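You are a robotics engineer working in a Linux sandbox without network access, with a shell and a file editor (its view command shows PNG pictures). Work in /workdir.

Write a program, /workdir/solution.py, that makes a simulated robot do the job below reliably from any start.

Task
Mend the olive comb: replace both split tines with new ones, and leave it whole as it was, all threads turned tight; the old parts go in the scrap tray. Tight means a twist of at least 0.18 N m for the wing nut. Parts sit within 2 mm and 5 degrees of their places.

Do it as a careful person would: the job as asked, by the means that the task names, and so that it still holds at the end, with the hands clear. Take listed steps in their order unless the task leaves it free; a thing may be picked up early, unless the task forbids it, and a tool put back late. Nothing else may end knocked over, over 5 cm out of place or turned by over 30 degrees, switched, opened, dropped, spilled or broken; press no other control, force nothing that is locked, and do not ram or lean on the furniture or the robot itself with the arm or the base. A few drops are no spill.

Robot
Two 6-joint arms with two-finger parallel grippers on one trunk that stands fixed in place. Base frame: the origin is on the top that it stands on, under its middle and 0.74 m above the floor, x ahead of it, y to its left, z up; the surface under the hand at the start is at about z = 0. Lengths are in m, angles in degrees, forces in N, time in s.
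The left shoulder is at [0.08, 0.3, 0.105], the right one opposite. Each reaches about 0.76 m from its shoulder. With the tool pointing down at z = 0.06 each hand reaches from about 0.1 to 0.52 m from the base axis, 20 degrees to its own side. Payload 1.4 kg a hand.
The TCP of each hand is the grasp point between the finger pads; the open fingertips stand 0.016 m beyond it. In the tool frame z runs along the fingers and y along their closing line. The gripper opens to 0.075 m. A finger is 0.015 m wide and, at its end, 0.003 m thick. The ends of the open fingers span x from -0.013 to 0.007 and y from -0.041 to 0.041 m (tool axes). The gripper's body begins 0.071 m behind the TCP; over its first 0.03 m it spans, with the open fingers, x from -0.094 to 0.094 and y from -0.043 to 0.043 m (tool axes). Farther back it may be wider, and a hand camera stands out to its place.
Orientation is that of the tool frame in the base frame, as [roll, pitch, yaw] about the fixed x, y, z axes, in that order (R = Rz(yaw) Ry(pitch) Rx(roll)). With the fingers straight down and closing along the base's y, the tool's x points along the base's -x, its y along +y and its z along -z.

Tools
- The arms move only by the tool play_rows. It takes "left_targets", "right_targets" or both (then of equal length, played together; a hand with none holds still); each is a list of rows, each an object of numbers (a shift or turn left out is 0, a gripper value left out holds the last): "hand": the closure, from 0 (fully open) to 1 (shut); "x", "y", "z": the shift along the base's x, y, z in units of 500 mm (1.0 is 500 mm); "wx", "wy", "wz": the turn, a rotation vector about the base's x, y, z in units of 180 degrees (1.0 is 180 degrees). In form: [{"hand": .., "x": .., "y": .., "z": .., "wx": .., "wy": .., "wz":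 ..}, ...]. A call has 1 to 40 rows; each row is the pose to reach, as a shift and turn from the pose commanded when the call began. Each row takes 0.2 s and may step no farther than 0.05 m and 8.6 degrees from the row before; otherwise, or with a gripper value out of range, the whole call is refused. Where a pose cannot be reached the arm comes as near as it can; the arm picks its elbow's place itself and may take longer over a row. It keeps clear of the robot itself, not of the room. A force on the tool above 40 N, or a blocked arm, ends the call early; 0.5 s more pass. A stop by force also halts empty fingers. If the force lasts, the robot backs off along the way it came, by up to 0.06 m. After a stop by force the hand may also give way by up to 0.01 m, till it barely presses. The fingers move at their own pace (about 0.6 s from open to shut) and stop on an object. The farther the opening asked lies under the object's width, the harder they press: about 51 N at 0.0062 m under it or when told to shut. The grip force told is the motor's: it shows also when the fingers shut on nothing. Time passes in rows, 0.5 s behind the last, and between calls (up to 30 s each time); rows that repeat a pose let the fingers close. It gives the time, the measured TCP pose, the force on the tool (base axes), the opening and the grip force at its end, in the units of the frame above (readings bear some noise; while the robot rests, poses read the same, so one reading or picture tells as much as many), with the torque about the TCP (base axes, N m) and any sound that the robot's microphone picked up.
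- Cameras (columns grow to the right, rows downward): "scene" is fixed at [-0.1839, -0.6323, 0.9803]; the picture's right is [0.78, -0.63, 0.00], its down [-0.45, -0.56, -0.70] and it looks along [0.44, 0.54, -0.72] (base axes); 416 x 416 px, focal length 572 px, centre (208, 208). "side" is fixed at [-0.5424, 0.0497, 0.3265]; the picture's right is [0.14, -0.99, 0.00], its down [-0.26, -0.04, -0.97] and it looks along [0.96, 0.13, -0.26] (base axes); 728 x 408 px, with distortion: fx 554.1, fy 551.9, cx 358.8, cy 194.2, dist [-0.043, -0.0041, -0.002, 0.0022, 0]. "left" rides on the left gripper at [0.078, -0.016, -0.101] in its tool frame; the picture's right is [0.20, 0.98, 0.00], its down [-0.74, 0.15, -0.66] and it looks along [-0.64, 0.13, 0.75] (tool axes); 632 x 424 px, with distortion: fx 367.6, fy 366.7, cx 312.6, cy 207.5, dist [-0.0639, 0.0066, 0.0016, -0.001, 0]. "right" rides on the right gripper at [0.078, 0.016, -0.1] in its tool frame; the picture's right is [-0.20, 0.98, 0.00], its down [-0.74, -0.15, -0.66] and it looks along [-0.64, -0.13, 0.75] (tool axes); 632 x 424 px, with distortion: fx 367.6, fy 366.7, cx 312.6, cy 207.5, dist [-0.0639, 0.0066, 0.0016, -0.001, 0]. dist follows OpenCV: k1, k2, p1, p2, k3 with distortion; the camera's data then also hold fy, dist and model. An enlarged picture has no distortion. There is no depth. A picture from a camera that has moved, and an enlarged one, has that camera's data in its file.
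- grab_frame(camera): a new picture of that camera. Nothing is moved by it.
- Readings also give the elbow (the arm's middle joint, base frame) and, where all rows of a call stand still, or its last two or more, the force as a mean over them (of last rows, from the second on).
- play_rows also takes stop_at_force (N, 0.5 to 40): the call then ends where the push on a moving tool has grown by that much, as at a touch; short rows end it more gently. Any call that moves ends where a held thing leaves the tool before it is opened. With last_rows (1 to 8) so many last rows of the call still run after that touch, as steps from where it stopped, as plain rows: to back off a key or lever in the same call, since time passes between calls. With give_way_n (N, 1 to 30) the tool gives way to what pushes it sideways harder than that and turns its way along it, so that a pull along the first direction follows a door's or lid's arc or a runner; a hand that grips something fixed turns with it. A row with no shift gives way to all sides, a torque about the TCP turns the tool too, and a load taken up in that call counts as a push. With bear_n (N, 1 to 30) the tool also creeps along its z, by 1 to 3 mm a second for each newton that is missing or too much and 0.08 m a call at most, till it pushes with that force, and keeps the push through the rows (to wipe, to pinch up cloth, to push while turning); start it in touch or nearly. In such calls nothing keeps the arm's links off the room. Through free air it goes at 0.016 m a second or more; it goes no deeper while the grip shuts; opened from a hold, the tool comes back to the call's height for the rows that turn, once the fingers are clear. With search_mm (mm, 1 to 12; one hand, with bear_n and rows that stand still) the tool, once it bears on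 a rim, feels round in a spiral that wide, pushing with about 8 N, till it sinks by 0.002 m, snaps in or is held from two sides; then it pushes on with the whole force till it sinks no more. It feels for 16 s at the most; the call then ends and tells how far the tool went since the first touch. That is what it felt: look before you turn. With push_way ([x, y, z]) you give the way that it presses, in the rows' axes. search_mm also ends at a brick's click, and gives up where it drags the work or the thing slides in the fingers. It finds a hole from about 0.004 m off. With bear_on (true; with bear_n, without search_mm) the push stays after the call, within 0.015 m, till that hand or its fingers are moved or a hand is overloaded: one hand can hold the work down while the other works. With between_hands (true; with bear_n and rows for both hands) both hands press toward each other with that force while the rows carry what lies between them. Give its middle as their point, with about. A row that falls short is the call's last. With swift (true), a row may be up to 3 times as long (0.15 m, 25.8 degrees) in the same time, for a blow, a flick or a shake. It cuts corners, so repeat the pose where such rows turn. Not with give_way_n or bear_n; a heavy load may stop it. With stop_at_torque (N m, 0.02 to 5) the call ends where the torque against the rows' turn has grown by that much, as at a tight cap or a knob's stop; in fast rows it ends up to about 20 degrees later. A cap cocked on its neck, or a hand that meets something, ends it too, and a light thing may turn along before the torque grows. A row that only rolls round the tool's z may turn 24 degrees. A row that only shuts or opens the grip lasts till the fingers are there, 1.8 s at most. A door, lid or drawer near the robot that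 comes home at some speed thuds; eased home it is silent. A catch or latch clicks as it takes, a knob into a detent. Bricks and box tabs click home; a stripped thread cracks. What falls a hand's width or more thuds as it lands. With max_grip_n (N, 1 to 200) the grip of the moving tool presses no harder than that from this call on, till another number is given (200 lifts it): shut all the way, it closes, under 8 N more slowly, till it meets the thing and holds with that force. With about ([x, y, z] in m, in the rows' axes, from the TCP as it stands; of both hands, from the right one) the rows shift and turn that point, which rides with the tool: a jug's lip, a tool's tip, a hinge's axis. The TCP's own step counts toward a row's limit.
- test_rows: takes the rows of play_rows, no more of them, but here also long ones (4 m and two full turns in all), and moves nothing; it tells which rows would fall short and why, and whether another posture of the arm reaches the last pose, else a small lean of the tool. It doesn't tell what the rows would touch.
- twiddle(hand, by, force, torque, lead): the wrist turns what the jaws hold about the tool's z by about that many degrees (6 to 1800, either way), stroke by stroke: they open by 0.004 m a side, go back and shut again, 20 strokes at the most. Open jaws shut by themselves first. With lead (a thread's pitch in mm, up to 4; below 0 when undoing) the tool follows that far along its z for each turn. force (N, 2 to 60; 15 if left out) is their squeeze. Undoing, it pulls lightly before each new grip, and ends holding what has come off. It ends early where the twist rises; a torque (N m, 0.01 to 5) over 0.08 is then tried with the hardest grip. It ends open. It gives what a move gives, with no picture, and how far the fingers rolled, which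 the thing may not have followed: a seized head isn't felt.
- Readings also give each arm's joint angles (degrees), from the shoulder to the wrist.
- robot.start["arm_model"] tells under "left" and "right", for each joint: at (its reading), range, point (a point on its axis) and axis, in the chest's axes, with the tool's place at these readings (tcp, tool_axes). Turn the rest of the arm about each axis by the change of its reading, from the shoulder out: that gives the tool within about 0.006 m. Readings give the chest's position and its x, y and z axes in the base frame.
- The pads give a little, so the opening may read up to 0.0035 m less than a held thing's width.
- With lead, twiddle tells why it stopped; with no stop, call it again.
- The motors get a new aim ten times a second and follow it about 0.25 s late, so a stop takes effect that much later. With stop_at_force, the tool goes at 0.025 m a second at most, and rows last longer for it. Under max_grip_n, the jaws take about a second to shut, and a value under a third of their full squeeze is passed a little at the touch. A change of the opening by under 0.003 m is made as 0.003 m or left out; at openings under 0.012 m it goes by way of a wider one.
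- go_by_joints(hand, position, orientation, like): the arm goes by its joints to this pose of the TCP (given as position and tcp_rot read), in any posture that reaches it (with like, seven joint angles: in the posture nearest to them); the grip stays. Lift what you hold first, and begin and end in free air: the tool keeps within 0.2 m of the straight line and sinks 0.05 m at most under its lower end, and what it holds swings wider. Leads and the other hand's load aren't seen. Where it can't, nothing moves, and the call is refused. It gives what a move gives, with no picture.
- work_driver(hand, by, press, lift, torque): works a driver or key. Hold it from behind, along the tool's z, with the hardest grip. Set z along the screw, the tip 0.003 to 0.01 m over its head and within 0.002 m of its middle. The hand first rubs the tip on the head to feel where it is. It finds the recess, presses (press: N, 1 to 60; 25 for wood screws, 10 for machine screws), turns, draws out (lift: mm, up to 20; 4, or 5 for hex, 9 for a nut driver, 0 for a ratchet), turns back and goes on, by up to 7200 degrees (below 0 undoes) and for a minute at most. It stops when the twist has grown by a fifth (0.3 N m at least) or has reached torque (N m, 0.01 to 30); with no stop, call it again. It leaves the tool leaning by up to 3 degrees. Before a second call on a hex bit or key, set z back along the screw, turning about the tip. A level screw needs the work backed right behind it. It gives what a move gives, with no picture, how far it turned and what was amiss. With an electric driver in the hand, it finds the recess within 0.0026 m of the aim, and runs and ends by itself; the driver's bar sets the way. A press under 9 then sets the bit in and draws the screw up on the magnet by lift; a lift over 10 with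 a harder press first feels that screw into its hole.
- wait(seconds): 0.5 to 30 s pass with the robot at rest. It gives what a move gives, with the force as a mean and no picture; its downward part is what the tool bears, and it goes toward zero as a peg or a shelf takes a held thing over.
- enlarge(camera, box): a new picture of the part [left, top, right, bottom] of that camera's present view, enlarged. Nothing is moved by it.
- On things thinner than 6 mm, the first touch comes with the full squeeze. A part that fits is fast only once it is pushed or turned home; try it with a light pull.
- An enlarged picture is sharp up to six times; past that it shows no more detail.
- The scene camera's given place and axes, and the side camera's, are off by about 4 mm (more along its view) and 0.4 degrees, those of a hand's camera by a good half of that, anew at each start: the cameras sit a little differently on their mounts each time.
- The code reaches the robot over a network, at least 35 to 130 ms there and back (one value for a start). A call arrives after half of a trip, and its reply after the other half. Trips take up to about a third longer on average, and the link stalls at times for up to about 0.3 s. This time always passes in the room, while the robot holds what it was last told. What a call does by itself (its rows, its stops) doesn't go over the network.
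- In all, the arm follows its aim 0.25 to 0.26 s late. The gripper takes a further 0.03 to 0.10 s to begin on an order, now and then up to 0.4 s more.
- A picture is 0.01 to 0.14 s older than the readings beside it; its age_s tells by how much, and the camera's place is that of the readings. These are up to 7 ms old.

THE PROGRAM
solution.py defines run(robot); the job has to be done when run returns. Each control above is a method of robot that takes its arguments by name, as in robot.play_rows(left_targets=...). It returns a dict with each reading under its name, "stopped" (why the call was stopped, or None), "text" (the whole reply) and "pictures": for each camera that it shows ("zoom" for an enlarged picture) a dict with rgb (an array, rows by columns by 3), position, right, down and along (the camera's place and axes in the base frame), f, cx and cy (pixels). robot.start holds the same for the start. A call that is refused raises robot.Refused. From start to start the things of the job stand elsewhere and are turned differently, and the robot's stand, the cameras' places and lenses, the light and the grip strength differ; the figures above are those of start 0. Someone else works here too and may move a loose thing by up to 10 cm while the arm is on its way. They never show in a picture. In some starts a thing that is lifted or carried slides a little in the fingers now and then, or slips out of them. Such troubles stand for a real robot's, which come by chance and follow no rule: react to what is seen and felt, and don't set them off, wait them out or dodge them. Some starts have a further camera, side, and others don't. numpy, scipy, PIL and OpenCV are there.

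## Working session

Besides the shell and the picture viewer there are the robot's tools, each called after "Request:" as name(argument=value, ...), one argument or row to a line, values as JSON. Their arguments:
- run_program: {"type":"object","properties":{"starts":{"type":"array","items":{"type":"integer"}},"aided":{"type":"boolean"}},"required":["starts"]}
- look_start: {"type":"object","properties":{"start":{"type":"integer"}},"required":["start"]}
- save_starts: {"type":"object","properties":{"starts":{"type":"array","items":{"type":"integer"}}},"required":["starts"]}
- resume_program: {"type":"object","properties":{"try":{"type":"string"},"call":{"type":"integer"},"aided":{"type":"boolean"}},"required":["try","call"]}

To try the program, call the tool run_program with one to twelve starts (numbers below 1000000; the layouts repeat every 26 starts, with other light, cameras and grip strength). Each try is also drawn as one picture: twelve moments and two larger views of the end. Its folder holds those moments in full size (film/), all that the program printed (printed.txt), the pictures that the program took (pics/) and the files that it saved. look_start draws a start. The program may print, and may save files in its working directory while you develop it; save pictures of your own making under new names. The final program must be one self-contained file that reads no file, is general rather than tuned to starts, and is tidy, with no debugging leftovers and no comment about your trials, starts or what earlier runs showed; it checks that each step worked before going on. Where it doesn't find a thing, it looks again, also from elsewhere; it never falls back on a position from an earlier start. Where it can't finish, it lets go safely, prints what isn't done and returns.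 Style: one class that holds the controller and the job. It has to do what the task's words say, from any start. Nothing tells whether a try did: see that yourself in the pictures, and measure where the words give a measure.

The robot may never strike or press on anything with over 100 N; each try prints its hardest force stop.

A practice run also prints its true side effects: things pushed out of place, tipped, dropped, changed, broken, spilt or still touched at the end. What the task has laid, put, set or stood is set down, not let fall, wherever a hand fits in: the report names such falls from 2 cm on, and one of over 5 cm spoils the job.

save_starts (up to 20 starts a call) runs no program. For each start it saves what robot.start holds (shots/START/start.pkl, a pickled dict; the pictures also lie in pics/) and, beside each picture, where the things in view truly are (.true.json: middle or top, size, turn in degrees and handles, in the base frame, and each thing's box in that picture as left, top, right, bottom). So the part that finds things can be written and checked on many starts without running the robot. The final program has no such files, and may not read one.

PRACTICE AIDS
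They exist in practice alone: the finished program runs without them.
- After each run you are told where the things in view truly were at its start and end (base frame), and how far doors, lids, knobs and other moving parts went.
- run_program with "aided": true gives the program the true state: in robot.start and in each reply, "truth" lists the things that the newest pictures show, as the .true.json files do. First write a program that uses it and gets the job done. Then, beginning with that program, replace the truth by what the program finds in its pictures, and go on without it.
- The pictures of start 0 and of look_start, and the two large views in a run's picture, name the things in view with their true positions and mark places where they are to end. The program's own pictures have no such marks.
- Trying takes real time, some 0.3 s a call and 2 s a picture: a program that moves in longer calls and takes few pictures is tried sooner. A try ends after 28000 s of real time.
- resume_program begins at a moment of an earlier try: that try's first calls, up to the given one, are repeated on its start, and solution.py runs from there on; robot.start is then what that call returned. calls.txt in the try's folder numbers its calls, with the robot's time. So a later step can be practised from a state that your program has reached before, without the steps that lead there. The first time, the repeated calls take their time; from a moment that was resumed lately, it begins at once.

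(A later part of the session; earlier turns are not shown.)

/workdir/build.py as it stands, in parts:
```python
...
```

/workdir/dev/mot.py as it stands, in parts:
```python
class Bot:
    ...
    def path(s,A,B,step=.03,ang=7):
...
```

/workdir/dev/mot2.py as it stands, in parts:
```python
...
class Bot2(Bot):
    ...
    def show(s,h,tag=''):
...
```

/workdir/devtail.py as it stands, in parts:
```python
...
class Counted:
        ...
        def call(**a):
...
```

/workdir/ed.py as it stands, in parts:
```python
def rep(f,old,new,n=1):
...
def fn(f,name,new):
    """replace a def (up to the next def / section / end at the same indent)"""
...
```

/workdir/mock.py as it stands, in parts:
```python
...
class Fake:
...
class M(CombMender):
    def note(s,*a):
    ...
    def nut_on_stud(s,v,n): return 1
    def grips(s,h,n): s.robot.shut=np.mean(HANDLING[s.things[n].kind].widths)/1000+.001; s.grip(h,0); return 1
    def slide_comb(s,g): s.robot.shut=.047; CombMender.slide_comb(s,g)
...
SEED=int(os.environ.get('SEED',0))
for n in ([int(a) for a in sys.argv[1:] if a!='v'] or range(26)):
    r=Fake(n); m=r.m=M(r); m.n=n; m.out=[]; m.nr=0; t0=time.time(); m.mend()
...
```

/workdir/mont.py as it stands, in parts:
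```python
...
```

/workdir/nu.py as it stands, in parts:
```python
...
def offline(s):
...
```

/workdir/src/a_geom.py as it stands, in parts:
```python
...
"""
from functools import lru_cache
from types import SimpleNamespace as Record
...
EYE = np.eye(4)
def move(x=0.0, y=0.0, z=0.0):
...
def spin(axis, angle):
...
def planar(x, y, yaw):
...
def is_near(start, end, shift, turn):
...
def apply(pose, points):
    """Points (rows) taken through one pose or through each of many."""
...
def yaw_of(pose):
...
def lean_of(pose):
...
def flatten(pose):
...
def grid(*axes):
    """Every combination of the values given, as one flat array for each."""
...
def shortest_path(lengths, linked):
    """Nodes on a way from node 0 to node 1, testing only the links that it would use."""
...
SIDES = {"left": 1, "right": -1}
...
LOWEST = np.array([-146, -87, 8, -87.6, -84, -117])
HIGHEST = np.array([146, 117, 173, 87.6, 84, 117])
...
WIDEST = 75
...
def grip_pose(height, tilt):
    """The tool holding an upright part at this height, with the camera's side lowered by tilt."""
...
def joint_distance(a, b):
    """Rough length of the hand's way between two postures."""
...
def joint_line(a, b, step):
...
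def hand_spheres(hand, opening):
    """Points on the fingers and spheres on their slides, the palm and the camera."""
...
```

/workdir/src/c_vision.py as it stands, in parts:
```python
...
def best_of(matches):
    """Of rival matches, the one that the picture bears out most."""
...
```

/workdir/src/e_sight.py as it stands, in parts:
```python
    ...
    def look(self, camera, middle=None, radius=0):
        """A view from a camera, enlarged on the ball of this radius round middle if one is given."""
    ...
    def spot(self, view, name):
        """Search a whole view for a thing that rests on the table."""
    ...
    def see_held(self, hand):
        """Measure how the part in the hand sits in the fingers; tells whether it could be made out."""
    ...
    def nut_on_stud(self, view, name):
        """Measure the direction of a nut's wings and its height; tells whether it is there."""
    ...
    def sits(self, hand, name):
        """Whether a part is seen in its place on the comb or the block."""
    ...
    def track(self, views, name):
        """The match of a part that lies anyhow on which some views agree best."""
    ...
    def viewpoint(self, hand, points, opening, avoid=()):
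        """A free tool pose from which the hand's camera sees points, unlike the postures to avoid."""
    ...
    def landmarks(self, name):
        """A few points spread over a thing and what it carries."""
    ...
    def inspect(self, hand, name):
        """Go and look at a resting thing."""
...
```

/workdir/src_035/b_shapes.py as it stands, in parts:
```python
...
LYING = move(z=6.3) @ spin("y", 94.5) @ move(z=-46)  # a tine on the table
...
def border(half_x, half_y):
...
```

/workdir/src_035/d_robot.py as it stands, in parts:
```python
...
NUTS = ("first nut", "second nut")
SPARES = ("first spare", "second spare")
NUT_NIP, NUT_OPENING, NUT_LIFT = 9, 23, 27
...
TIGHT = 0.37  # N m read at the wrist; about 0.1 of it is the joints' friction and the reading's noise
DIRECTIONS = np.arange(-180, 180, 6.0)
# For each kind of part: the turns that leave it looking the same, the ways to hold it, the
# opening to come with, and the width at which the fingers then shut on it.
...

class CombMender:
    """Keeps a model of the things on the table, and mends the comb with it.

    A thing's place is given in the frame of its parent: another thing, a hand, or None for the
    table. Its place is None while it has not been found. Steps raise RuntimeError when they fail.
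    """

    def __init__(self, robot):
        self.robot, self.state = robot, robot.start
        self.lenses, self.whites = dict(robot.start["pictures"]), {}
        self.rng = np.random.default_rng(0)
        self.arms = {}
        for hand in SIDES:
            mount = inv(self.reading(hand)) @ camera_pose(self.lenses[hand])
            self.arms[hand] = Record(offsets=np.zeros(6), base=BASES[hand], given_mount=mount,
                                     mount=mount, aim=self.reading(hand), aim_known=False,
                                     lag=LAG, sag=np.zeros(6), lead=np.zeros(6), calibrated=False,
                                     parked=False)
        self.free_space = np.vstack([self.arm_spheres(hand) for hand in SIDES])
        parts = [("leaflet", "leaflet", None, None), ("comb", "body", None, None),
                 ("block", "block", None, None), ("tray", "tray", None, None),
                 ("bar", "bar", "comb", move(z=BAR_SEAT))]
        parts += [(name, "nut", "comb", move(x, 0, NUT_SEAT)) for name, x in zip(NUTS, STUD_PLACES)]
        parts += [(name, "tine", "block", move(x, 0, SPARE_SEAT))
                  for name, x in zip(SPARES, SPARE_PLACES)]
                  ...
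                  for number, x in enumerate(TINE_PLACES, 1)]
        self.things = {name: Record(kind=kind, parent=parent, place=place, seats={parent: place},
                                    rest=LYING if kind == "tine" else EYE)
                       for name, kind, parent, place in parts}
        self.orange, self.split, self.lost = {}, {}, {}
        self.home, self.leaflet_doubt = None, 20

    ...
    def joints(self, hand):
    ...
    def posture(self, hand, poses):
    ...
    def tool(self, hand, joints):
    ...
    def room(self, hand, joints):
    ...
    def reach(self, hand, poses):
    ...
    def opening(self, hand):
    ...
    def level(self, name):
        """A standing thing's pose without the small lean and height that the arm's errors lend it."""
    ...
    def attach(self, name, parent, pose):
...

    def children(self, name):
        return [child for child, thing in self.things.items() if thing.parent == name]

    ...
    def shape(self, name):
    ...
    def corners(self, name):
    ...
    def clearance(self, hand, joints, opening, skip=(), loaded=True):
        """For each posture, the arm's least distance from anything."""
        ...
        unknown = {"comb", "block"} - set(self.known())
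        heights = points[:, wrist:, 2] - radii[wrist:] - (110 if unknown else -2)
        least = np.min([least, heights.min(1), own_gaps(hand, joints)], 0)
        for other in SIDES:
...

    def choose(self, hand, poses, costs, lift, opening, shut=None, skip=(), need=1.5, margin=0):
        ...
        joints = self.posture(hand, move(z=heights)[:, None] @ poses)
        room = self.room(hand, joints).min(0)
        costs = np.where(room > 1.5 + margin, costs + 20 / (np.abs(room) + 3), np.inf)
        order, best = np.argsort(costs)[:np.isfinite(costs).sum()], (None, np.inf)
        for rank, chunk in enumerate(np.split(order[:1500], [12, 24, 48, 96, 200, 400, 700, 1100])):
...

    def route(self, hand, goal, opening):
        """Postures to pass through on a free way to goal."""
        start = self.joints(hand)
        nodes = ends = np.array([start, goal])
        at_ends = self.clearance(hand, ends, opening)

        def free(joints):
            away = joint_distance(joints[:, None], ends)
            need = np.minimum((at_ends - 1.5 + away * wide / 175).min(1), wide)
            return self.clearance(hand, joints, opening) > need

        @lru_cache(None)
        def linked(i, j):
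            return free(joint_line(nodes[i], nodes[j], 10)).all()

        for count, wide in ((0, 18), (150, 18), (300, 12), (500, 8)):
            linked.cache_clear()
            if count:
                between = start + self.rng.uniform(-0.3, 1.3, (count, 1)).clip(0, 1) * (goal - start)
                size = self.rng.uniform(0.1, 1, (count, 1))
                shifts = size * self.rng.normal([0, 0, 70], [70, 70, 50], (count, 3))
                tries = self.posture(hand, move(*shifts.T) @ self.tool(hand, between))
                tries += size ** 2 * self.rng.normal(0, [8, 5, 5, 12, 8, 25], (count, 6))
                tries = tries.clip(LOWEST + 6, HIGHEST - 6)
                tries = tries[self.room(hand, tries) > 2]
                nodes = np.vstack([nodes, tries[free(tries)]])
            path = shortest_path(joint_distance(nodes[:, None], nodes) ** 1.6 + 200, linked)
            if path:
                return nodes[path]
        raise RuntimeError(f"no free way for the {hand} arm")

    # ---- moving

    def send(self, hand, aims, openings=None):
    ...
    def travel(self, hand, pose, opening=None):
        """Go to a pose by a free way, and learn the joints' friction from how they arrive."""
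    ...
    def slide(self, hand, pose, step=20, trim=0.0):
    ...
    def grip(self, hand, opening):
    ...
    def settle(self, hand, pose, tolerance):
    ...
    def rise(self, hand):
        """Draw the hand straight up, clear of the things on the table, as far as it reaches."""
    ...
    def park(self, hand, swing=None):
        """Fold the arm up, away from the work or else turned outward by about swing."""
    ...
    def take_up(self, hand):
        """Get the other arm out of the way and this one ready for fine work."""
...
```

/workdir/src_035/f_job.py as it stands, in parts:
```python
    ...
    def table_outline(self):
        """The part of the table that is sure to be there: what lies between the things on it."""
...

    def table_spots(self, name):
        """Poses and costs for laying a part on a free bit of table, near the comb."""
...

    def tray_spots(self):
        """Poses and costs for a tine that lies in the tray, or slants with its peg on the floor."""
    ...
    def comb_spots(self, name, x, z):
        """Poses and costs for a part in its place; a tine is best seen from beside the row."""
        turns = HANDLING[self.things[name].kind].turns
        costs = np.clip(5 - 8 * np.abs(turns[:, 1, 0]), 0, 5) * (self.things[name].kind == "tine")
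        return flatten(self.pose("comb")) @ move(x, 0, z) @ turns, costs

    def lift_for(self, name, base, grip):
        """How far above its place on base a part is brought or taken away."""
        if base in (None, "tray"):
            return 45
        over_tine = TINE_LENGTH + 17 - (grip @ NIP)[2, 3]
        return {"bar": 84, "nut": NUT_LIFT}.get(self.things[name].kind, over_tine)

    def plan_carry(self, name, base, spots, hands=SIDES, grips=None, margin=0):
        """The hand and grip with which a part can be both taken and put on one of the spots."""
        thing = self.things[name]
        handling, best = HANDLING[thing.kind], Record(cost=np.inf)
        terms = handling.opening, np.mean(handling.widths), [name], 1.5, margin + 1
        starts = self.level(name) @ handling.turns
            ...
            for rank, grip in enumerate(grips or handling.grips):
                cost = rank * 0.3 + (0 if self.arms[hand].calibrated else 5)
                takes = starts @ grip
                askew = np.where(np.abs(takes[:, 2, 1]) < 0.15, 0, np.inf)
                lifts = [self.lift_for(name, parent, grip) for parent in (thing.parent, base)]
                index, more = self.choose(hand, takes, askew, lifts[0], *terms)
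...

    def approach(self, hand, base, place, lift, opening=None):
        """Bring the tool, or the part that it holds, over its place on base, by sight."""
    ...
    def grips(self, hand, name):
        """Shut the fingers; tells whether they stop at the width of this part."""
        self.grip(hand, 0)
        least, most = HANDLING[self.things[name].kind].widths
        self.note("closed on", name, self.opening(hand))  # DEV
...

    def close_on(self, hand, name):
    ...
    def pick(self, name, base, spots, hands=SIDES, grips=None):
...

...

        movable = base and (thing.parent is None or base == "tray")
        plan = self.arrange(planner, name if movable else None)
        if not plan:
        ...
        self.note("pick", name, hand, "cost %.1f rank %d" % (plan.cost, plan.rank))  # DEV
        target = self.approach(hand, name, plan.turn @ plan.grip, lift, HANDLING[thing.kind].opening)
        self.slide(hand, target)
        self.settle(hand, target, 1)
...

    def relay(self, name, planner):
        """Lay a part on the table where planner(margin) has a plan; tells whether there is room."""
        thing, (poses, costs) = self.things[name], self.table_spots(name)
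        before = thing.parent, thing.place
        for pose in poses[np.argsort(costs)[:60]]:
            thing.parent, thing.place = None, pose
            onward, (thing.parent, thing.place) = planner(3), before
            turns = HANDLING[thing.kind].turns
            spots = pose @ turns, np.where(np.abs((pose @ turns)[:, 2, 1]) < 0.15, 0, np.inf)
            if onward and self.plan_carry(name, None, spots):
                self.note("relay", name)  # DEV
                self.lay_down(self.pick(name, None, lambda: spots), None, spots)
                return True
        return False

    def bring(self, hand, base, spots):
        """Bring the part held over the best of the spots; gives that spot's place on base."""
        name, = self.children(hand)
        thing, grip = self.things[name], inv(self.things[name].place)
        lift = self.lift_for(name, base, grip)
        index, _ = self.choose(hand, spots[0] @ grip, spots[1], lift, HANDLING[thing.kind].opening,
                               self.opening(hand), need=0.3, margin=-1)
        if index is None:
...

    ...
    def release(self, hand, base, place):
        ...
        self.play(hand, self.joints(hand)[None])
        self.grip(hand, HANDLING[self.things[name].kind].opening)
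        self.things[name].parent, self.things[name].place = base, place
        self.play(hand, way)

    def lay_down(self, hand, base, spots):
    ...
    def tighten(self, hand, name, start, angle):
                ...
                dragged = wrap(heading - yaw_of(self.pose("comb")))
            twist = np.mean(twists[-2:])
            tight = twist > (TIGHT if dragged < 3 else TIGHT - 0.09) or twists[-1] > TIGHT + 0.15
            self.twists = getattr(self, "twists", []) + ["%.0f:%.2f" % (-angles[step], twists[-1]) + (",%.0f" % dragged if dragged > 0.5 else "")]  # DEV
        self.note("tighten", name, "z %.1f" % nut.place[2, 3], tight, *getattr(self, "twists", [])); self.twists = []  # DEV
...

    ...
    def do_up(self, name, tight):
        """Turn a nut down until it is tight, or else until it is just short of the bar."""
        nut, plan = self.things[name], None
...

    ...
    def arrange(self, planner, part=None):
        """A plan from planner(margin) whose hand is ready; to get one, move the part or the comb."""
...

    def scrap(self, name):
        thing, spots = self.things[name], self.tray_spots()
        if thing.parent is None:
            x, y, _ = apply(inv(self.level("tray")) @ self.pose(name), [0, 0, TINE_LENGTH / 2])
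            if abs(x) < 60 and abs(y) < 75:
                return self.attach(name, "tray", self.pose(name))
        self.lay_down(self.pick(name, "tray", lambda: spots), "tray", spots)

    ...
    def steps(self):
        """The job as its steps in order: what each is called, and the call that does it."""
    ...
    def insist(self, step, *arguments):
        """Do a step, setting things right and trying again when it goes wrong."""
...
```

View /workdir/v/a.png

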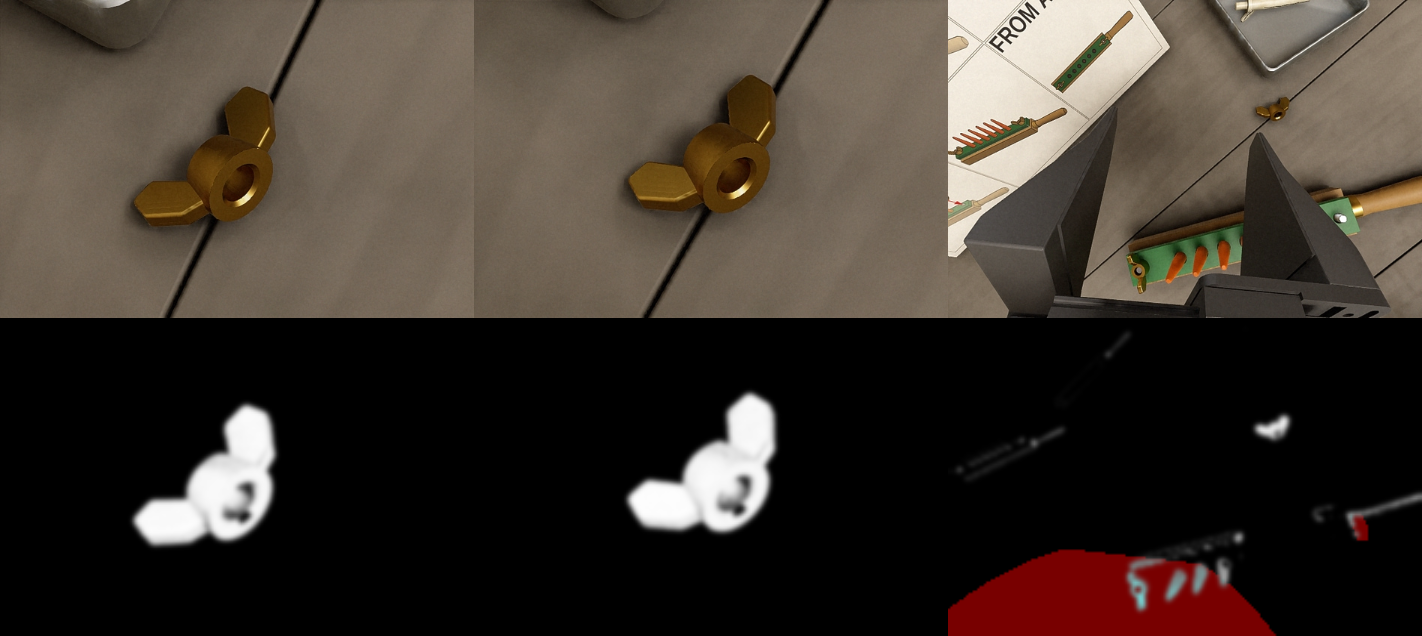

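```bash
cd /workdir && python3 - <<'E'
from ed import *
import re
s=open('src/d_robot.py').read()
a=s.index('# For each kind of part: the turns'); b=s.index('\n\nclass CombMender')
s=s[:a]+'''

def way_to_hold(turns, opening, widths, grips, rest=EYE, goals=EYE[None], lift=45):
    """A way to hold a kind of part.

    The turns leave the part looking the same. The fingers come with this opening and shut to
    within these widths; grips are the tool's poses on the part, the best first. So held, the part
    is lifted by lift off the table and lies there as in rest; let go as in one of the goals, it
    comes to lie the right way up.
    """
    return Record(turns=turns, opening=opening, widths=widths, grips=list(grips), rest=rest,
                  goals=goals, lift=lift)


def shallow_grips(frame, heights, tilts):
    """Grips on a frame that take it with the very tips of the fingers."""
    return (frame @ grip_pose(*grid(heights, tilts)) @ move(z=-2.5)).reshape(-1, 4, 4)


TINE_TURNS, HALF_TURNS = spin("z", np.arange(0, 360, 15.0)), spin("z", [0, 180])
BAR_TURNS = np.vstack([HALF_TURNS, HALF_TURNS @ move(z=11.8) @ spin("x", 180)])
ALONG_BAR = move(np.array([[0], [-45], [45]]))
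HANDLING = {
    "tine": way_to_hold(TINE_TURNS, 20, (5, 13.5), [
        *grip_pose(*np.transpose([(66, 10), (66, 20), (66, 0), (64, 30), (66, -15), (58, 40)])),
        *shallow_grips(EYE, [43], [52, 58, 64, -58, 90])], LYING),
    "split": way_to_hold(TINE_TURNS, 20, (5, 13.5), [
        *grip_pose(*np.transpose([(60, 52), (43, 50), (62, 40), (64, 28), (66, 12)])),
        *shallow_grips(EYE, [43], [70, 90])], LYING),
    "nut": way_to_hold(HALF_TURNS, NUT_OPENING, (13.5, 18), grip_pose(NUT_NIP, [0, 8, 15, 22, 30])),
    "bar": way_to_hold(BAR_TURNS, 48, (30, 36), grip_pose(7, [0, 8, 15, -10, -20])),
}
# The ways to hold a part that has fallen, in the order in which they are tried.
FALLEN = {
    "nut": [way_to_hold(HALF_TURNS, NUT_OPENING, (13.5, 18),
                        shallow_grips(EYE, [7], [0, 15, -15, 30, -30])),
            way_to_hold(HALF_TURNS, 50, (35, 42),
                        shallow_grips(spin("z", 90), [17], np.arange(-180, 180, 4)),
                        rest=move(z=14) @ spin("x", 122),
                        goals=(move(z=[0, 8, 8, 18, 18, 19, 19])
                               @ spin("x", [0, 20, -20, 30, -30, 36, -36])))],
    "bar": [way_to_hold(BAR_TURNS, 44, (30, 36), shallow_grips(ALONG_BAR, [7], [0, 15, -15]), lift=84),
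            way_to_hold(BAR_TURNS, 26, (9, 14),
                        shallow_grips(ALONG_BAR @ move(z=6) @ spin("x", 90), [10], [0, 15, -15]),
                        rest=move(z=17) @ spin("x", 90),
                        goals=move(z=22) @ spin("x", [55, -55]), lift=84)],
}
FALLEN["tine"] = FALLEN["split"] = [way_to_hold(
    TINE_TURNS, 18, (5, 13.5), shallow_grips(EYE, [43, 28, 60], [90, 70, 110, 50, 25, -70, -90, -110]),
    LYING, LYING[None], 60)]
'''+s[b:]
open('src/d_robot.py','w').write(s)
rep('d_robot','''        self.things = {name: Record(kind=kind, parent=parent, place=place, seats={parent: place},
                                    rest=LYING if kind == "tine" else EYE)
''','''        self.things = {name: Record(kind=kind, parent=parent, place=place, seats={parent: place},
                                    rest=EYE, hold=None)
''')
rep('d_robot','''    def children(self, name):''','''    def put(self, name, parent, place):
        """Note a part's place on a parent; on the table, it then rests in just that attitude."""
        thing = self.things[name]
        thing.parent, thing.place, thing.rest = parent, place, inv(flatten(place)) @ place

    def handling(self, name):
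        return self.things[name].hold or HANDLING[self.things[name].kind]

    def children(self, name):''')
rep('d_robot','''        heights = points[:, wrist:, 2] - radii[wrist:] - (110 if unknown else -2)
''','''        heights = (points[..., 2] - radii - np.where(radii > 2, 4, 0))[:, wrist:] + 2 - 110 * bool(unknown)
''')
rep('d_robot','''        room = self.room(hand, joints).min(0)
        costs = np.where(room > 1.5 + margin, costs + 20 / (np.abs(room) + 3), np.inf)
''','''        room, body = self.room(hand, joints).min(0), hand_spheres(hand, 20)[::-3]
        lowest = (poses[:, 2, :3] @ body[:, :3].T + poses[:, 2, 3:] - body[:, 3]).min(1)
        costs = np.where((room > 1.5 + margin) & (lowest > -2), costs + 20 / (np.abs(room) + 3), np.inf)
''')
fn('e_sight','seek','''
    def views_of(self, hand, points):
        """Three views of some points, each from another side."""
        views, postures, middle = [], [], points.mean(0)
        for _ in range(3):
            self.travel(hand, self.viewpoint(hand, points, WIDEST, postures), WIDEST)
            postures.append(self.joints(hand))
            views.append(self.look(hand, middle, 1.1 * norm(points - middle, axis=1).max() + 30))
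        return views

    def is_seated(self, hand, name, near):
        """Whether a lost part is in a seat that it had, or was to have, near this point."""
        thing = self.things[name]
        for parent, place in thing.seats.items():
            if parent not in (None, "tray") and norm((self.pose(parent) @ place)[:2, 3] - near) < 40:
                thing.parent, thing.place = parent, place
                view = self.inspect(hand, parent)
                if thing.kind == "nut" and self.nut_on_stud(view, name) or self.sits(hand, name):
                    return True
        return False

    def seek(self, hand, name):
        """Find a part that has gone astray: in its seat, near where it was last, or anywhere."""
        thing, near = self.things[name], self.lost[name][:2, 3]
        if self.is_seated(hand, name, near):
            return
        for size in (70, 150, 0, 260):
            thing.parent, thing.place, thing.rest = None, None, HANDLING[thing.kind].rest
            if size:
                area = np.c_[border(size, size)[::3] + near, np.full(10, 20)]
                rough = self.track(self.views_of(hand, area), name)
                thing.place = rough.pose if rough.quality > 0.33 else None
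            else:
                self.search_table([name])
            if thing.place is not None:
                found = self.track(self.views_of(hand, self.landmarks(name)), name)
                if found.good:
                    thing.place = found.pose
                    lowest = self.corners(name)[:, 2].min()
                    return self.put(name, None, move(z=-lowest * (lowest < 2.5)) @ found.pose)
        raise RuntimeError(f"cannot find the {name}")
''')
fn('e_sight','find','''
    def search_table(self, names):
        """Look for things all over the table, swinging the arms about; gives those not found."""
        missing = list(names)
        for swing in (None, 50, 15, -25, 80, -55):
            for hand in SIDES if swing is not None else ():
                self.park(hand, swing)
            for camera in sorted(self.lenses, key=lambda camera: camera in SIDES):
                view = self.look(camera)
                for name in list(missing):
                    matches = self.spot(view, name)
                    if matches:
                        self.things[name].place = best_of(matches).pose
                        self.things[name].place = self.level(name)
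                        missing.remove(name)
                if not missing:
                    return []
        return missing

    def find(self, *names):
        missing = self.search_table(names)
        if missing:
            raise RuntimeError(f"cannot find the {' or the '.join(missing)}")
''')
fn('f_job','table_spots','''
    def table_spots(self, name, rests=None):
        """Poses and costs for laying a part on a free bit of table, near the comb."""
        table, comb = self.table_outline(), self.pose("comb")[:2, 3]
        rests = self.handling(name).rest[None] if rests is None else rests
        x, y, yaw = np.random.default_rng(0).uniform([80, -400, 0], [520, 400, 360], (3000, 3)).T
        poses = planar(x, y + self.home[1, 3], yaw)[:, None] @ rests
        rim = self.shape(name).spheres
        rim = rim[::len(rim) // 40 + 1]
        points = apply(poses[:, 0], rim[:, :3])
        inside = np.all([table.find_simplex(points[..., :2] + shift) >= 0
                         for shift in ((20, 0), (-20, 0), (0, 20), (0, -20))], (0, 2))
        gaps = self.gaps(points, rim[:, 3] + 30, [name]) + 30
        good = inside & (gaps > 25)
        costs = norm(poses[:, 0, :2, 3] - comb, axis=1) / 150 + (60 - gaps) / 8
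        costs = costs[:, None] + np.abs(lean_of(rests) - lean_of(rests[0])) ** 2 / 100
        return poses[good].reshape(-1, 4, 4), costs[good].ravel()
''')
rep('f_job','''        turns = HANDLING[self.things[name].kind].turns
        costs = np.clip''','''        turns = self.handling(name).turns
        costs = np.clip''')
rep('f_job','''            return 45
''','''            return self.handling(name).lift
''')
rep('f_job','''        thing = self.things[name]
        handling, best = HANDLING[thing.kind], Record(cost=np.inf)
''','''        thing, handling, best = self.things[name], self.handling(name), Record(cost=np.inf)
''')
rep('f_job','''                cost = rank * 0.3 + (0 if self.arms[hand].calibrated else 5)
                takes = starts @ grip
                askew = np.where(np.abs(takes[:, 2, 1]) < 0.15, 0, np.inf)
''','''                cost = rank * min(0.3, 4 / len(handling.grips)) + 5 * (not self.arms[hand].calibrated)
                takes = starts @ grip
                askew = 30 * takes[:, 2, 1] ** 2
''')
rep('f_job','least, most = HANDLING[self.things[name].kind].widths','least, most = self.handling(name).widths')
rep('f_job','''        movable = base and (thing.parent is None or base == "tray")
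''','''        movable = thing.hold or base and (thing.parent is None or base == "tray")
''')
rep('f_job','lift, HANDLING[thing.kind].opening)\n        self.slide(hand, target)','lift, self.handling(name).opening)\n        self.slide(hand, target)')
fn('f_job','relay','''
    def relay(self, name, planner):
        """Lay a part on the table where planner(margin) has a plan; tells whether there is room."""
        thing, (poses, costs) = self.things[name], self.table_spots(name)
        before = thing.parent, thing.place, thing.rest
        for pose in poses[np.argsort(costs)[:40]]:
            turned = pose @ self.handling(name).turns
            spots = turned, 30 * turned[:, 2, 1] ** 2
            plan = self.plan_carry(name, None, spots)
            self.put(name, None, pose)
            onward, (thing.parent, thing.place, thing.rest) = plan and planner(3), before
            if onward:
                self.note("relay", name)  # DEV
                self.take_up(plan.hand)
                self.take(name, plan)
                self.lay_down(plan.hand, None, spots)
                return True
        return False
''')
fn('f_job','pick','''
    def take(self, name, plan):
        hand, lift = plan.hand, self.lift_for(name, self.things[name].parent, plan.grip)
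        self.note("pick", name, hand, "cost %.1f rank %d" % (plan.cost, plan.rank))  # DEV
        target = self.approach(hand, name, plan.turn @ plan.grip, lift, self.handling(name).opening)
        self.slide(hand, target)
        self.settle(hand, target, 1)
        self.close_on(hand, name)
        self.attach(name, hand, self.pose(name) @ plan.turn)
        self.slide(hand, move(z=lift) @ target, 14)
        self.close_on(hand, name)

    def pick(self, name, base, spots, hands=SIDES, grips=None):
        """Take a part so that it can go on one of spots(); gives the hand that holds it."""
        thing = self.things[name]

        def planner(margin):
            return self.plan_carry(name, base, spots(), hands, grips, margin)

        if thing.parent not in SIDES:
            movable = thing.hold or base and (thing.parent is None or base == "tray")
            plan = self.arrange(planner, name if movable else None)
            if not plan:
                raise RuntimeError(f"no way to carry the {name}")
            self.take(name, plan)
        return thing.parent
''')
rep('f_job','lift, HANDLING[thing.kind].opening,\n','lift, self.handling(name).opening,\n')
rep('f_job','''        self.grip(hand, HANDLING[self.things[name].kind].opening)
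        self.things[name].parent, self.things[name].place = base, place
''','''        self.grip(hand, self.handling(name).opening)
        self.put(name, base, place)
''')
fn('f_job','scrap','''
    def scrap(self, name):
        if self.things[name].parent != "tray":
            spots = self.tray_spots()
            self.lay_down(self.pick(name, "tray", lambda: spots), "tray", spots)
''')
fn('f_job','recover','''
    def lies_rightly(self, name):
        """Whether a loose part lies the right way up on the table; its pose is then made true."""
        handling = HANDLING[self.things[name].kind]
        for pose in self.pose(name) @ handling.turns:
            true = flatten(pose @ inv(handling.rest)) @ handling.rest
            if is_near(pose, true, 5, 11):
                self.put(name, None, true)
                return True
        return False

    def hold_fallen(self, name):
        """Choose a way to hold a fallen part; tells whether there is one."""
        thing = self.things[name]
        for thing.hold in FALLEN[thing.kind]:
            if self.plan_carry(name, None, self.table_spots(name)):
                return True
        thing.hold = None
        return False

    def retrieve(self, hand, name):
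        """Find a part that has gone astray, and see to it that it lies free and the right way up."""
        thing, spheres = self.things[name], self.shape(name).spheres
        for _ in range(5):
            if thing.hold:
                self.lost[name], thing.hold = self.lost[name] if thing.place is None else self.pose(name), None
            self.seek(hand, name)
            if thing.parent:
                return
            in_tray = apply(inv(self.level("tray")), self.corners(name))
            if thing.kind == "split" and (np.abs(in_tray) < [65, 80, 40]).all():
                return self.attach(name, "tray", self.pose(name))
            rightly = self.lies_rightly(name)
            gap = self.gaps(apply(self.pose(name), spheres[:, :3])[None], spheres[:, 3], [name])[0]
            self.note("fallen", name, rightly, "gap %.0f" % gap, "z %.0f lean %.0f" % (self.pose(name)[2, 3], lean_of(self.pose(name))))  # DEV
            if rightly and gap > 20:
                return
            if not self.hold_fallen(name):
                if rightly:
                    return
                raise RuntimeError(f"the {name} has fallen where it cannot be gripped")
            spots = partial(self.table_spots, name, thing.hold.goals)
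            hand = self.pick(name, None, spots)
            self.lay_down(hand, None, spots())
        raise RuntimeError(f"the {name} cannot be laid the right way up")

    def recover(self, again):
        """Get the hands free after a mishap, and find what has gone astray."""
        working = [hand for hand in SIDES if not self.arms[hand].parked]
        for hand in working:
            for name in self.children(hand):
                if not self.grips(hand, name) and not self.see_held(hand):
                    self.lost[name] = self.pose(name)
                    self.things[name].parent, self.things[name].place = None, None
            if not self.children(hand):
                self.grip(hand, min(self.opening(hand) + 10, WIDEST))
            self.rise(hand)
            for name in self.children(hand):
                if again or name in NUTS or self.lost:
                    self.lay_down(hand, None, self.table_spots(name))
        for name in sorted(self.lost, key=lambda name: self.things[name].kind in HANDLING):
            if self.things[name].kind in HANDLING:
                self.retrieve((working or list(SIDES))[0], name)
            else:
                self.find(name)
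            del self.lost[name]
''')
rep('a_geom','from functools import lru_cache','from functools import lru_cache, partial')
# tighten
rep('f_job','''            twist = np.mean(twists[-2:])
            tight = twist > (TIGHT if dragged < 3 else TIGHT - 0.09) or twists[-1] > TIGHT + 0.15
''','''            # The fewer readings a mean has, the more it must show. Nothing turns a sliding comb's nut.
            twist = max(np.mean(twists[-4:]), np.mean(twists[-2:]) - 0.08, twists[-1] - 0.14)
            tight = twist > (TIGHT if dragged < 3.5 else TIGHT - 0.09)
''')
E
grep -n "HANDLING\[" src/*.py | cut -c1-150; python3 build.py troubles=25
```

```text
src/d_robot.py:143:        return self.things[name].hold or HANDLING[self.things[name].kind]
src/e_sight.py:172:        for thing.place in trace(sights, self.shape(name).solids, HANDLING[thing.kind].rest, self.rng):
src/e_sight.py:211:            thing.parent, thing.place, thing.rest = None, None, HANDLING[thing.kind].rest
src/f_job.py:43:            for grip in HANDLING["split"].grips:
src/f_job.py:541:        handling = HANDLING["bar"]
src/f_job.py:618:        handling = HANDLING[self.things[name].kind]
2365 lines
```

```bash
cd /workdir && python3 - <<'E'
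from ed import *
fn('f_job','recover','''
    def recover(self, again):
        """Get the hands free after a mishap, and find what has gone astray."""
        working = [hand for hand in SIDES if not self.arms[hand].parked]
        for hand in working:
            for name in self.children(hand):
                if not self.grips(hand, name) and not self.see_held(hand):
                    self.lost[name] = self.pose(name)
                    self.things[name].parent, self.things[name].place = None, None
            if not self.children(hand):
                self.grip(hand, min(self.opening(hand) + 10, WIDEST))
            self.rise(hand)
        for name in [name for name in self.lost if self.things[name].kind not in HANDLING]:
            self.find(name)
            del self.lost[name]
        for hand in working:
            for name in self.children(hand):
                if again or name in NUTS or self.lost:
                    self.lay_down(hand, None, self.table_spots(name))
        for name in list(self.lost):
            self.retrieve(max(SIDES, key=lambda hand: (hand in working, self.arms[hand].calibrated)), name)
            del self.lost[name]
''')
s=open('mock.py').read()
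s=s.replace("HANDLING[s.things[n].kind].widths","s.handling(n).widths").replace("for n in ([int(a) for a in sys.argv[1:] if a!='v'] or range(26)):","for n in ([int(a) for a in sys.argv[1:] if a!='v'] or range(26))*(__name__=='__main__'):")
open('mock.py','w').write(s)
E
cat > mock2.py <<'E'
from mock import *
class F(M):
    def seek(s,h,n):
        t=s.things[n]
        if s.drop is not None: p,s.drop=s.drop,None
        else:
            p=s.pose(n)
            if t.kind=='nut' and lean_of(p)<40 or t.kind=='bar' and abs(p[2,2])>.4: s.out.append('L%.0f'%lean_of(p)); p=flatten(p)
        s.put(n,None,p)
    def fall(s,n,rest):
        g=s.g
        s.things[n].parent=None; s.things[n].place=None; sp=s.shape(n).spheres
        for _ in range(999):
            p=s.home@planar(*g.uniform([-180,-160,0],[180,160,360]))@rest
            if p[0,3]>110 and s.gaps(apply(p,sp[:,:3])[None],sp[:,3],[n])[0]>1: break
        s.drop=p; s.lost[n]=p; t0=time.time(); s.out=[]
        s.retrieve('left',n); s.lost.clear()
    def case(s,title,f):
        t0=time.time(); keep=pickle.dumps(s.things); s.out=[]; s.title=title
        try: f(); r='ok'
        except RuntimeError as e: r='FAIL '+str(e)
        print(s.n,title,r,*s.out,'%.0fs'%(time.time()-t0),flush=True); s.things=pickle.loads(keep)
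for n in map(int,sys.argv[1:]):
    r=Fake(n); m=r.m=F(r); m.n=n; m.out=[]; m.nr=0; m.title=''; m.g=np.random.default_rng(n+100*SEED); m.drop=None
    for i,(title,*call) in enumerate(m.steps()):
        if i==2:
            m.case('nut side',lambda:m.fall(NUTS[0],move(z=14)@spin('x',122)))
            if n%3==0: m.case('nut down',lambda:m.fall(NUTS[0],move(z=21.9)@spin('x',180)))
        if i==5 and n%3==1: m.case('bar edge',lambda:m.fall('bar',move(z=17)@spin('x',90)))
        if i==5: m.case('split',lambda:(m.fall(list(m.split)[0],LYING@spin('z',40)),m.scrap(list(m.split)[0])))
        if i==7: m.case('spare',lambda:(m.fall(SPARES[0],LYING@spin('z',40)),call[0](*call[1:]))); break
        if i in(2,3): m.things[NUTS[i-2]].parent=None; m.things[NUTS[i-2]].place=None; continue
        m.insist(*call)
E
(for s in 0 1 2 3 4 5 6 7; do echo $s; done) | xargs -P2 -I{} sh -c 'OMP_NUM_THREADS=1 timeout 280 python3 mock2.py {} > /tmp/m2_{}.txt 2>&1'; cat /tmp/m2_[0-7].txt | cut -c1-170
```

```text
0 nut side ok l/67 L36 2s
0 nut down FAIL the first nut has fallen where it cannot be gripped 0s
0 split ok l/6 (82) 1s
0 spare ok l/7 l/9 1s
1 nut side ok relay r/17 r/67 L36 6s
1 bar edge FAIL the bar has fallen where it cannot be gripped 0s
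1 split FAIL no way to carry the tine 2 3s
1 spare ok relay r/10 l/8 3s
2 nut side FAIL the first nut has fallen where it cannot be gripped 0s
2 split FAIL no way to carry the tine 2 2s
2 spare FAIL no way to carry the first spare 4s
3 nut side ok relay l/14 l/67 L36 14s
3 nut down FAIL the first nut has fallen where it cannot be gripped 1s
3 split ok l/6 (94) l/6 (78) 1s
3 spare ok l/8 0s
4 nut side FAIL the first nut has fallen where it cannot be gripped 0s
4 bar edge FAIL the bar has fallen where it cannot be gripped 0s
4 split ok Pl[245 407] r/6 (94) l/6 (44) 3s
4 spare ok Pr[ 197 -463] l/14 relay r/10 r/7 2s
5 nut side ok relay l/73 l/67 L36 5s
5 split ok l/6 (73) 1s
5 spare ok l/9 1s
   ROUTE  [[ 17.55  -3.7  103.46  81.78  -0.26  17.15]
 [-20.    -8.3  100.12  73.18   0.    -0.  ]] [ 1.98 10.48] [ 1.98 10.48] [[252.79 373.8  146.9 ]
 [293.4  215.05 174.92]] 74.89999999999999
Trouble: no free way for the left arm
6 nut side FAIL the first nut has fallen where it cannot be gripped 0s
6 nut down ok relay l/82 r/67 L36 17s
6 split ok relay l/6 (94) r/6 (59) 3s
   ROUTE spare [[-67.89  29.76  75.7   71.43   3.25 -46.21]
 [-39.08  11.76 100.4   63.37  -0.58   7.33]] [27.96 30.  ] [27.96 30.  ] [[189.08 -75.58  79.09]
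 [298.67 105.18  79.07]] 10.249999999999998
6 spare FAIL no free way for the left arm Pr[ 197 -463] l/6 5s
7 nut side ok relay l/14 l/67 L36 8s
7 bar edge FAIL the bar has fallen where it cannot be gripped 0s
7 split ok l/6 (77) 1s
7 spare ok l/6 slide[ 1. 15. -0.] l/8 5s
```

```bash
cd /workdir && python3 - <<'E'
from ed import *
rep('d_robot','move(z=6) @ spin("x", 90), [10]','move(z=6) @ spin("x", -90), [10]')
s=open('mock2.py').read()
s=s.replace("s.drop=p; s.lost[n]=p; t0=time.time(); s.out=[]","s.drop=p; s.lost[n]=p; t0=time.time(); s.out=['at%s g%.0f'%(p[:2,3].round(),s.gaps(apply(p,sp[:,:3])[None],sp[:,3],[n])[0])]")
s=s.replace("except RuntimeError as e: r='FAIL '+str(e)","except RuntimeError as e: r='FAIL '+str(e); pickle.dump((s.things,s.arms,s.state,s.home),open('/tmp/f_%d_%s.pkl'%(s.n,title.replace(' ','')),'wb'))")
open('mock2.py','w').write(s)
E
cat > m2.sh <<'E'
cd /workdir; for s in $@; do echo $s; done | xargs -P2 -I{} sh -c 'OMP_NUM_THREADS=1 timeout 280 python3 mock2.py {} > /tmp/m2_{}.txt 2>&1'; for s in $@; do cat /tmp/m2_$s.txt; done | cut -c1-170
E
bash m2.sh 0 1 2 3 4 6 7 | grep -E "FAIL|bar"
```

```text
0 nut down FAIL the first nut has fallen where it cannot be gripped at[583. 330.] g20 0s
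1 bar edge ok at[424. 176.] g12 l/0 L55 1s
1 split FAIL no way to carry the tine 2 at[322.  98.] g9 4s
2 nut side FAIL the first nut has fallen where it cannot be gripped at[362. 145.] g25 0s
2 split FAIL no way to carry the tine 2 at[507. 190.] g20 2s
2 spare FAIL no way to carry the first spare at[452.  36.] g6 4s
3 nut down FAIL the first nut has fallen where it cannot be gripped at[343. 247.] g30 1s
4 nut side FAIL the first nut has fallen where it cannot be gripped at[374. 209.] g9 0s
4 bar edge ok at[426.  80.] g30 l/1 L55 2s
4 spare FAIL no free way for the left arm at[396.  91.] g2 l/14 4s
6 nut side FAIL the first nut has fallen where it cannot be gripped at[ 388. -103.] g5 0s
6 spare FAIL no free way for the left arm at[229. -92.] g9 l/6 5s
7 bar edge ok at[259. 406.] g30 l/1 L55 1s
```

```bash
cd /workdir && cat > /tmp/t3.py <<'E'
import sys; sys.path.insert(0,'/workdir')
from nu import *
for n,c,name in ((2,'nutside','first nut'),(3,'nutdown','first nut'),(4,'nutside','first nut'),(0,'nutdown','first nut'),(1,'split','tine 2'),(2,'split','tine 2'),(2,'spare','first spare')):
    m=offline(n); m.things,m.arms,m.state,m.home=pickle.load(open(f'/tmp/f_{n}_{c}.pkl','rb')); m.leaflet_doubt=8
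    t=m.things[name]; H=FALLEN[t.kind][-1]; print(n,c,t.parent,m.pose(name)[:3,3],'comb',m.pose('comb')[:2,3],yaw_of(m.pose('comb')).round(),'leaf',m.pose('leaflet')[:2,3], 'spots',len(m.table_spots(name)[0]),len(m.tray_spots()[0]))
    P=(m.level(name)@H.turns[:,None]@np.array(H.grips)).reshape(-1,4,4)
    for h in SIDES:
        q=m.posture(h,P); r=np.minimum(m.room(h,q),m.reach(h,move(z=45)@P)); ok=r>2.5
        if ok.any():
            g=m.clearance(h,q[ok],H.opening,[name],False); hs=hand_spheres(h,50); low=(apply(P[ok],hs[:,:3])[...,2]-hs[:,3]).min(1)
            print('  ',h,ok.sum(),'best gaps',np.sort(g)[-4:],'low',low[np.argsort(g)[-4:]],'tilt',(180-lean_of(P[ok]))[np.argsort(g)[-4:]].round())
E
python3 /tmp/t3.py
```

```text
2 nutside None [361.66 145.11  14.  ] comb [420.  55.] -94.0 leaf [ 598. -147.] spots 1094 1730
   left 35 best gaps [1.28 1.48 1.72 1.98] low [-0.72 -0.52 -0.28 -0.02] tilt [38. 34. 30. 26.]
   right 16 best gaps [-20.76 -13.85 -10.86  -3.38] low [-1.05 -0.9  -0.72 -0.52] tilt [46. 42. 38. 34.]
3 nutdown None [343.02 247.35  21.9 ] comb [375. 143.] -159.0 leaf [545. -81.] spots 707 2753
   left 21 best gaps [3.51 3.71 3.8  4.1 ] low [1.51 1.71 1.8  2.1 ] tilt [8. 4. 4. 0.]
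   right 13 best gaps [-46.26 -35.83 -25.34 -14.83] low [-44.26 -33.83 -23.34 -12.83] tilt [64. 60. 56. 52.]
4 nutside None [374.2  208.89  14.  ] comb [332.  60.] -93.0 leaf [554. -53.] spots 896 4103
   left 24 best gaps [-1.32 -1.28 -0.82 -0.78] low [1.47 1.75 1.99 2.04] tilt [10.  6.  2.  2.]
0 nutdown None [582.77 330.08  21.9 ] comb [385. 295.] -140.0 leaf [505.  54.] spots 441 2822
1 split None [321.79  97.48   9.91] comb [255.  92.] -128.0 leaf [526. -59.] spots 302 3871
   left 44 best gaps [0.87 1.9  2.16 2.65] low [ 3.49 -2.45  4.58 -3.47] tilt [15. 16.  4. 21.]
   right 94 best gaps [0.77 1.07 1.17 1.2 ] low [-2.45 -5.06 -3.73 -3.63] tilt [16. 16. 16. 16.]
2 split None [507.28 190.85   9.91] comb [420.  55.] -94.0 leaf [ 598. -147.] spots 562 1730
   left 52 best gaps [3.96 4.8  5.3  6.47] low [1.96 2.8  3.3  4.47] tilt [ 4. 24.  4.  4.]
   right 102 best gaps [-4.64 -4.47 -4.28 -2.7 ] low [-12.38 -15.34 -11.32 -17.96] tilt [38. 45. 30. 60.]
2 spare None [452.3   35.99   9.91] comb [420.  55.] -94.0 leaf [ 598. -147.] spots 562 1723
   left 118 best gaps [2.49 4.06 5.4  6.55] low [-3.64  2.06  3.4   4.58] tilt [29.  4.  4.  4.]
   right 18 best gaps [-16.08 -12.93 -12.48 -11.05] low [-15.8  -18.05 -14.63  -3.47] tilt [46. 60. 46. 21.]
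```

```bash
cd /workdir && python3 - <<'E'
from ed import *
rep('d_robot','''        heights = (points[..., 2] - radii - np.where(radii > 2, 4, 0))[:, wrist:] + 2 - 110 * bool(unknown)
''','''        # The fingertips may brush the table; the rest of the hand keeps off it.
        heights = (points[..., 2] - np.where(radii > 2, radii + 2, -4.5))[:, wrist:] - 110 * bool(unknown)
''')
rep('d_robot','@ move(z=-2.5)).reshape','@ move(z=-1.5)).reshape')
rep('d_robot','(lowest > -2)','(lowest > -4)')
rep('d_robot','*shallow_grips(EYE, [43], [70, 90])]','*shallow_grips(EYE, [43], [58, 72, 90, 110, 125, -70, -110])]')
fn('d_robot','route','''
    def route(self, hand, goal, opening):
        """Postures to pass through on a free way to goal."""
        start = self.joints(hand)
        nodes = ends = np.array([start, goal])
        at_ends = self.clearance(hand, ends, opening)
        raised = self.posture(hand, move(z=[[60], [120], [180]]) @ self.tool(hand, ends)).reshape(-1, 6)

        def free(joints):
            away = joint_distance(joints[:, None], ends)
            need = np.minimum((at_ends - 1.5 + away * wide / 175).min(1), wide)
            return self.clearance(hand, joints, opening) > need

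        @lru_cache(None)
        def linked(i, j):
            return free(joint_line(nodes[i], nodes[j], 10)).all()

        for count, wide in ((0, 18), (150, 18), (20, 14), (300, 12), (40, 8), (600, 8)):
            linked.cache_clear()
            if count:
                between = start + self.rng.uniform(-0.3, 1.3, (count, 1)).clip(0, 1) * (goal - start)
                size = self.rng.uniform(0.1, 1, (count, 1))
                shifts = size * self.rng.normal([0, 0, 70], [70, 70, 50], (count, 3))
                tries = self.posture(hand, move(*shifts.T) @ self.tool(hand, between))
                tries += size ** 2 * self.rng.normal(0, [8, 5, 5, 12, 8, 25], (count, 6))
                tries = np.vstack([tries, raised]).clip(LOWEST + 6, HIGHEST - 6)
                tries = tries[self.room(hand, tries) > 2]
                nodes = np.vstack([ends, tries[free(tries)]])
            path = shortest_path(joint_distance(nodes[:, None], nodes) ** 1.6 + 200, linked)
            if path:
                return nodes[path]
        raise RuntimeError(f"no free way for the {hand} arm")
''')
E
bash m2.sh 0 1 2 3 4 5 6 7 8 9 10 11 12 13
```

```text
0 nut side ok at[300. 320.] g30 l/25 L30 2s
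0 nut down FAIL the first nut has fallen where it cannot be gripped at[583. 330.] g20 0s
0 split ok at[215. 288.] g30 l/7 (73) 1s
0 spare ok at[523. 243.] g15 l/7 l/9 4s
1 nut side ok at[366.  -0.] g30 l/25 L30 2s
1 bar edge ok at[424. 176.] g12 l/4 L55 1s
1 split ok at[322.  98.] g9 r/22 (94) r/10 (84) 4s
   ROUTE spare [[  1.37  12.63 109.61  70.94 -21.25 -32.28]
 [ 65.86  58.03  34.98  78.54  13.22  49.92]] [28.77 17.13] [28.77 17.13] [[ 266.56 -385.76   77.05]
 [ 173.01  173.59   62.53]] 20
1 spare FAIL no free way for the right arm at[129. 164.] g30 relay r/10 3s
2 nut side FAIL the first nut has fallen where it cannot be gripped at[362. 145.] g25 0s
2 split ok at[507. 190.] g20 relay l/10 (94) r/7 (82) 3s
2 spare ok at[452.  36.] g6 l/8 1s
3 nut side ok at[301. 254.] g30 relay l/15 l/25 L30 4s
3 nut down ok at[343. 247.] g30 relay l/11 l/25 L30 4s
3 split ok at[185. 104.] g19 l/6 (94) l/7 (82) 2s
3 spare ok at[328. 196.] g22 l/8 1s
4 nut side FAIL the first nut has fallen where it cannot be gripped at[374. 209.] g9 0s
4 bar edge ok at[426.  80.] g30 l/1 L55 1s
4 split ok at[344. -70.] g5 r/6 (94) r/10 (80) 3s
4 spare ok at[396.  91.] g2 l/7 relay r/9 r/8 7s
5 nut side ok at[208.  52.] g30 r/25 L36 5s
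5 split ok at[296. 352.] g30 l/8 (75) 2s
5 spare ok at[332. 346.] g30 l/9 0s
6 nut side FAIL the first nut has fallen where it cannot be gripped at[ 388. -103.] g5 0s
6 nut down ok at[ 171. -115.] g30 relay r/11 r/25 L30 15s
6 split ok at[233. 222.] g30 relay l/7 (94) r/9 (74) 3s
6 spare ok at[229. -92.] g9 l/6 l/9 4s
7 nut side ok at[353. 185.] g30 l/24 L36 4s
7 bar edge ok at[259. 406.] g30 l/1 L55 1s
7 split ok at[345. 203.] g2 r/6 (94) l/7 (80) 3s
7 spare ok at[369. 420.] g11 l/6 l/8 1s
8 nut side ok at[474. 277.] g30 relay l/76 l/67 L36 3s
8 split ok at[447.  76.] g23 l/10 (82) 2s
8 spare ok at[482. 267.] g19 relay l/10 r/8 4s
9 nut side ok at[227. 218.] g23 relay l/78 l/67 L36 10s
9 nut down ok at[297.  95.] g30 relay l/8 l/25 L30 13s
9 split ok at[619. 144.] g19 l/5 (94) l/10 (86) 2s
9 spare ok at[364.  20.] g7 l/13 l/9 2s
10 nut side ok at[256. 278.] g30 l/67 L36 2s
10 bar edge ok at[301. 261.] g11 l/1 L55 1s
10 split ok at[451.  86.] g30 slide[ 6. -3.  5.] l/10 (84) 3s
10 spare FAIL no way to carry the first spare at[412. 368.] g22 4s
11 nut side FAIL the first nut has fallen where it cannot be gripped at[189. 187.] g19 0s
11 split ok at[214. -38.] g13 l/5 (94) r/8 (82) 3s
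11 spare ok at[131.   2.] g19 r/6 r/9 1s
12 nut side FAIL the first nut has fallen where it cannot be gripped at[571. 171.] g30 0s
12 nut down FAIL no way to carry the first nut at[346. 377.] g30 125s
12 split ok at[232. 366.] g30 l/8 (73) 2s
12 spare ok at[485. 356.] g28 relay l/10 l/8 1s
13 nut side ok at[414. 122.] g30 relay l/16 l/25 L30 5s
13 bar edge ok at[265. 416.] g30 l/1 L55 1s
13 split ok at[232. 334.] g30 l/10 (75) 1s
13 spare ok at[275. 151.] g13 l/6 l/8 2s
```

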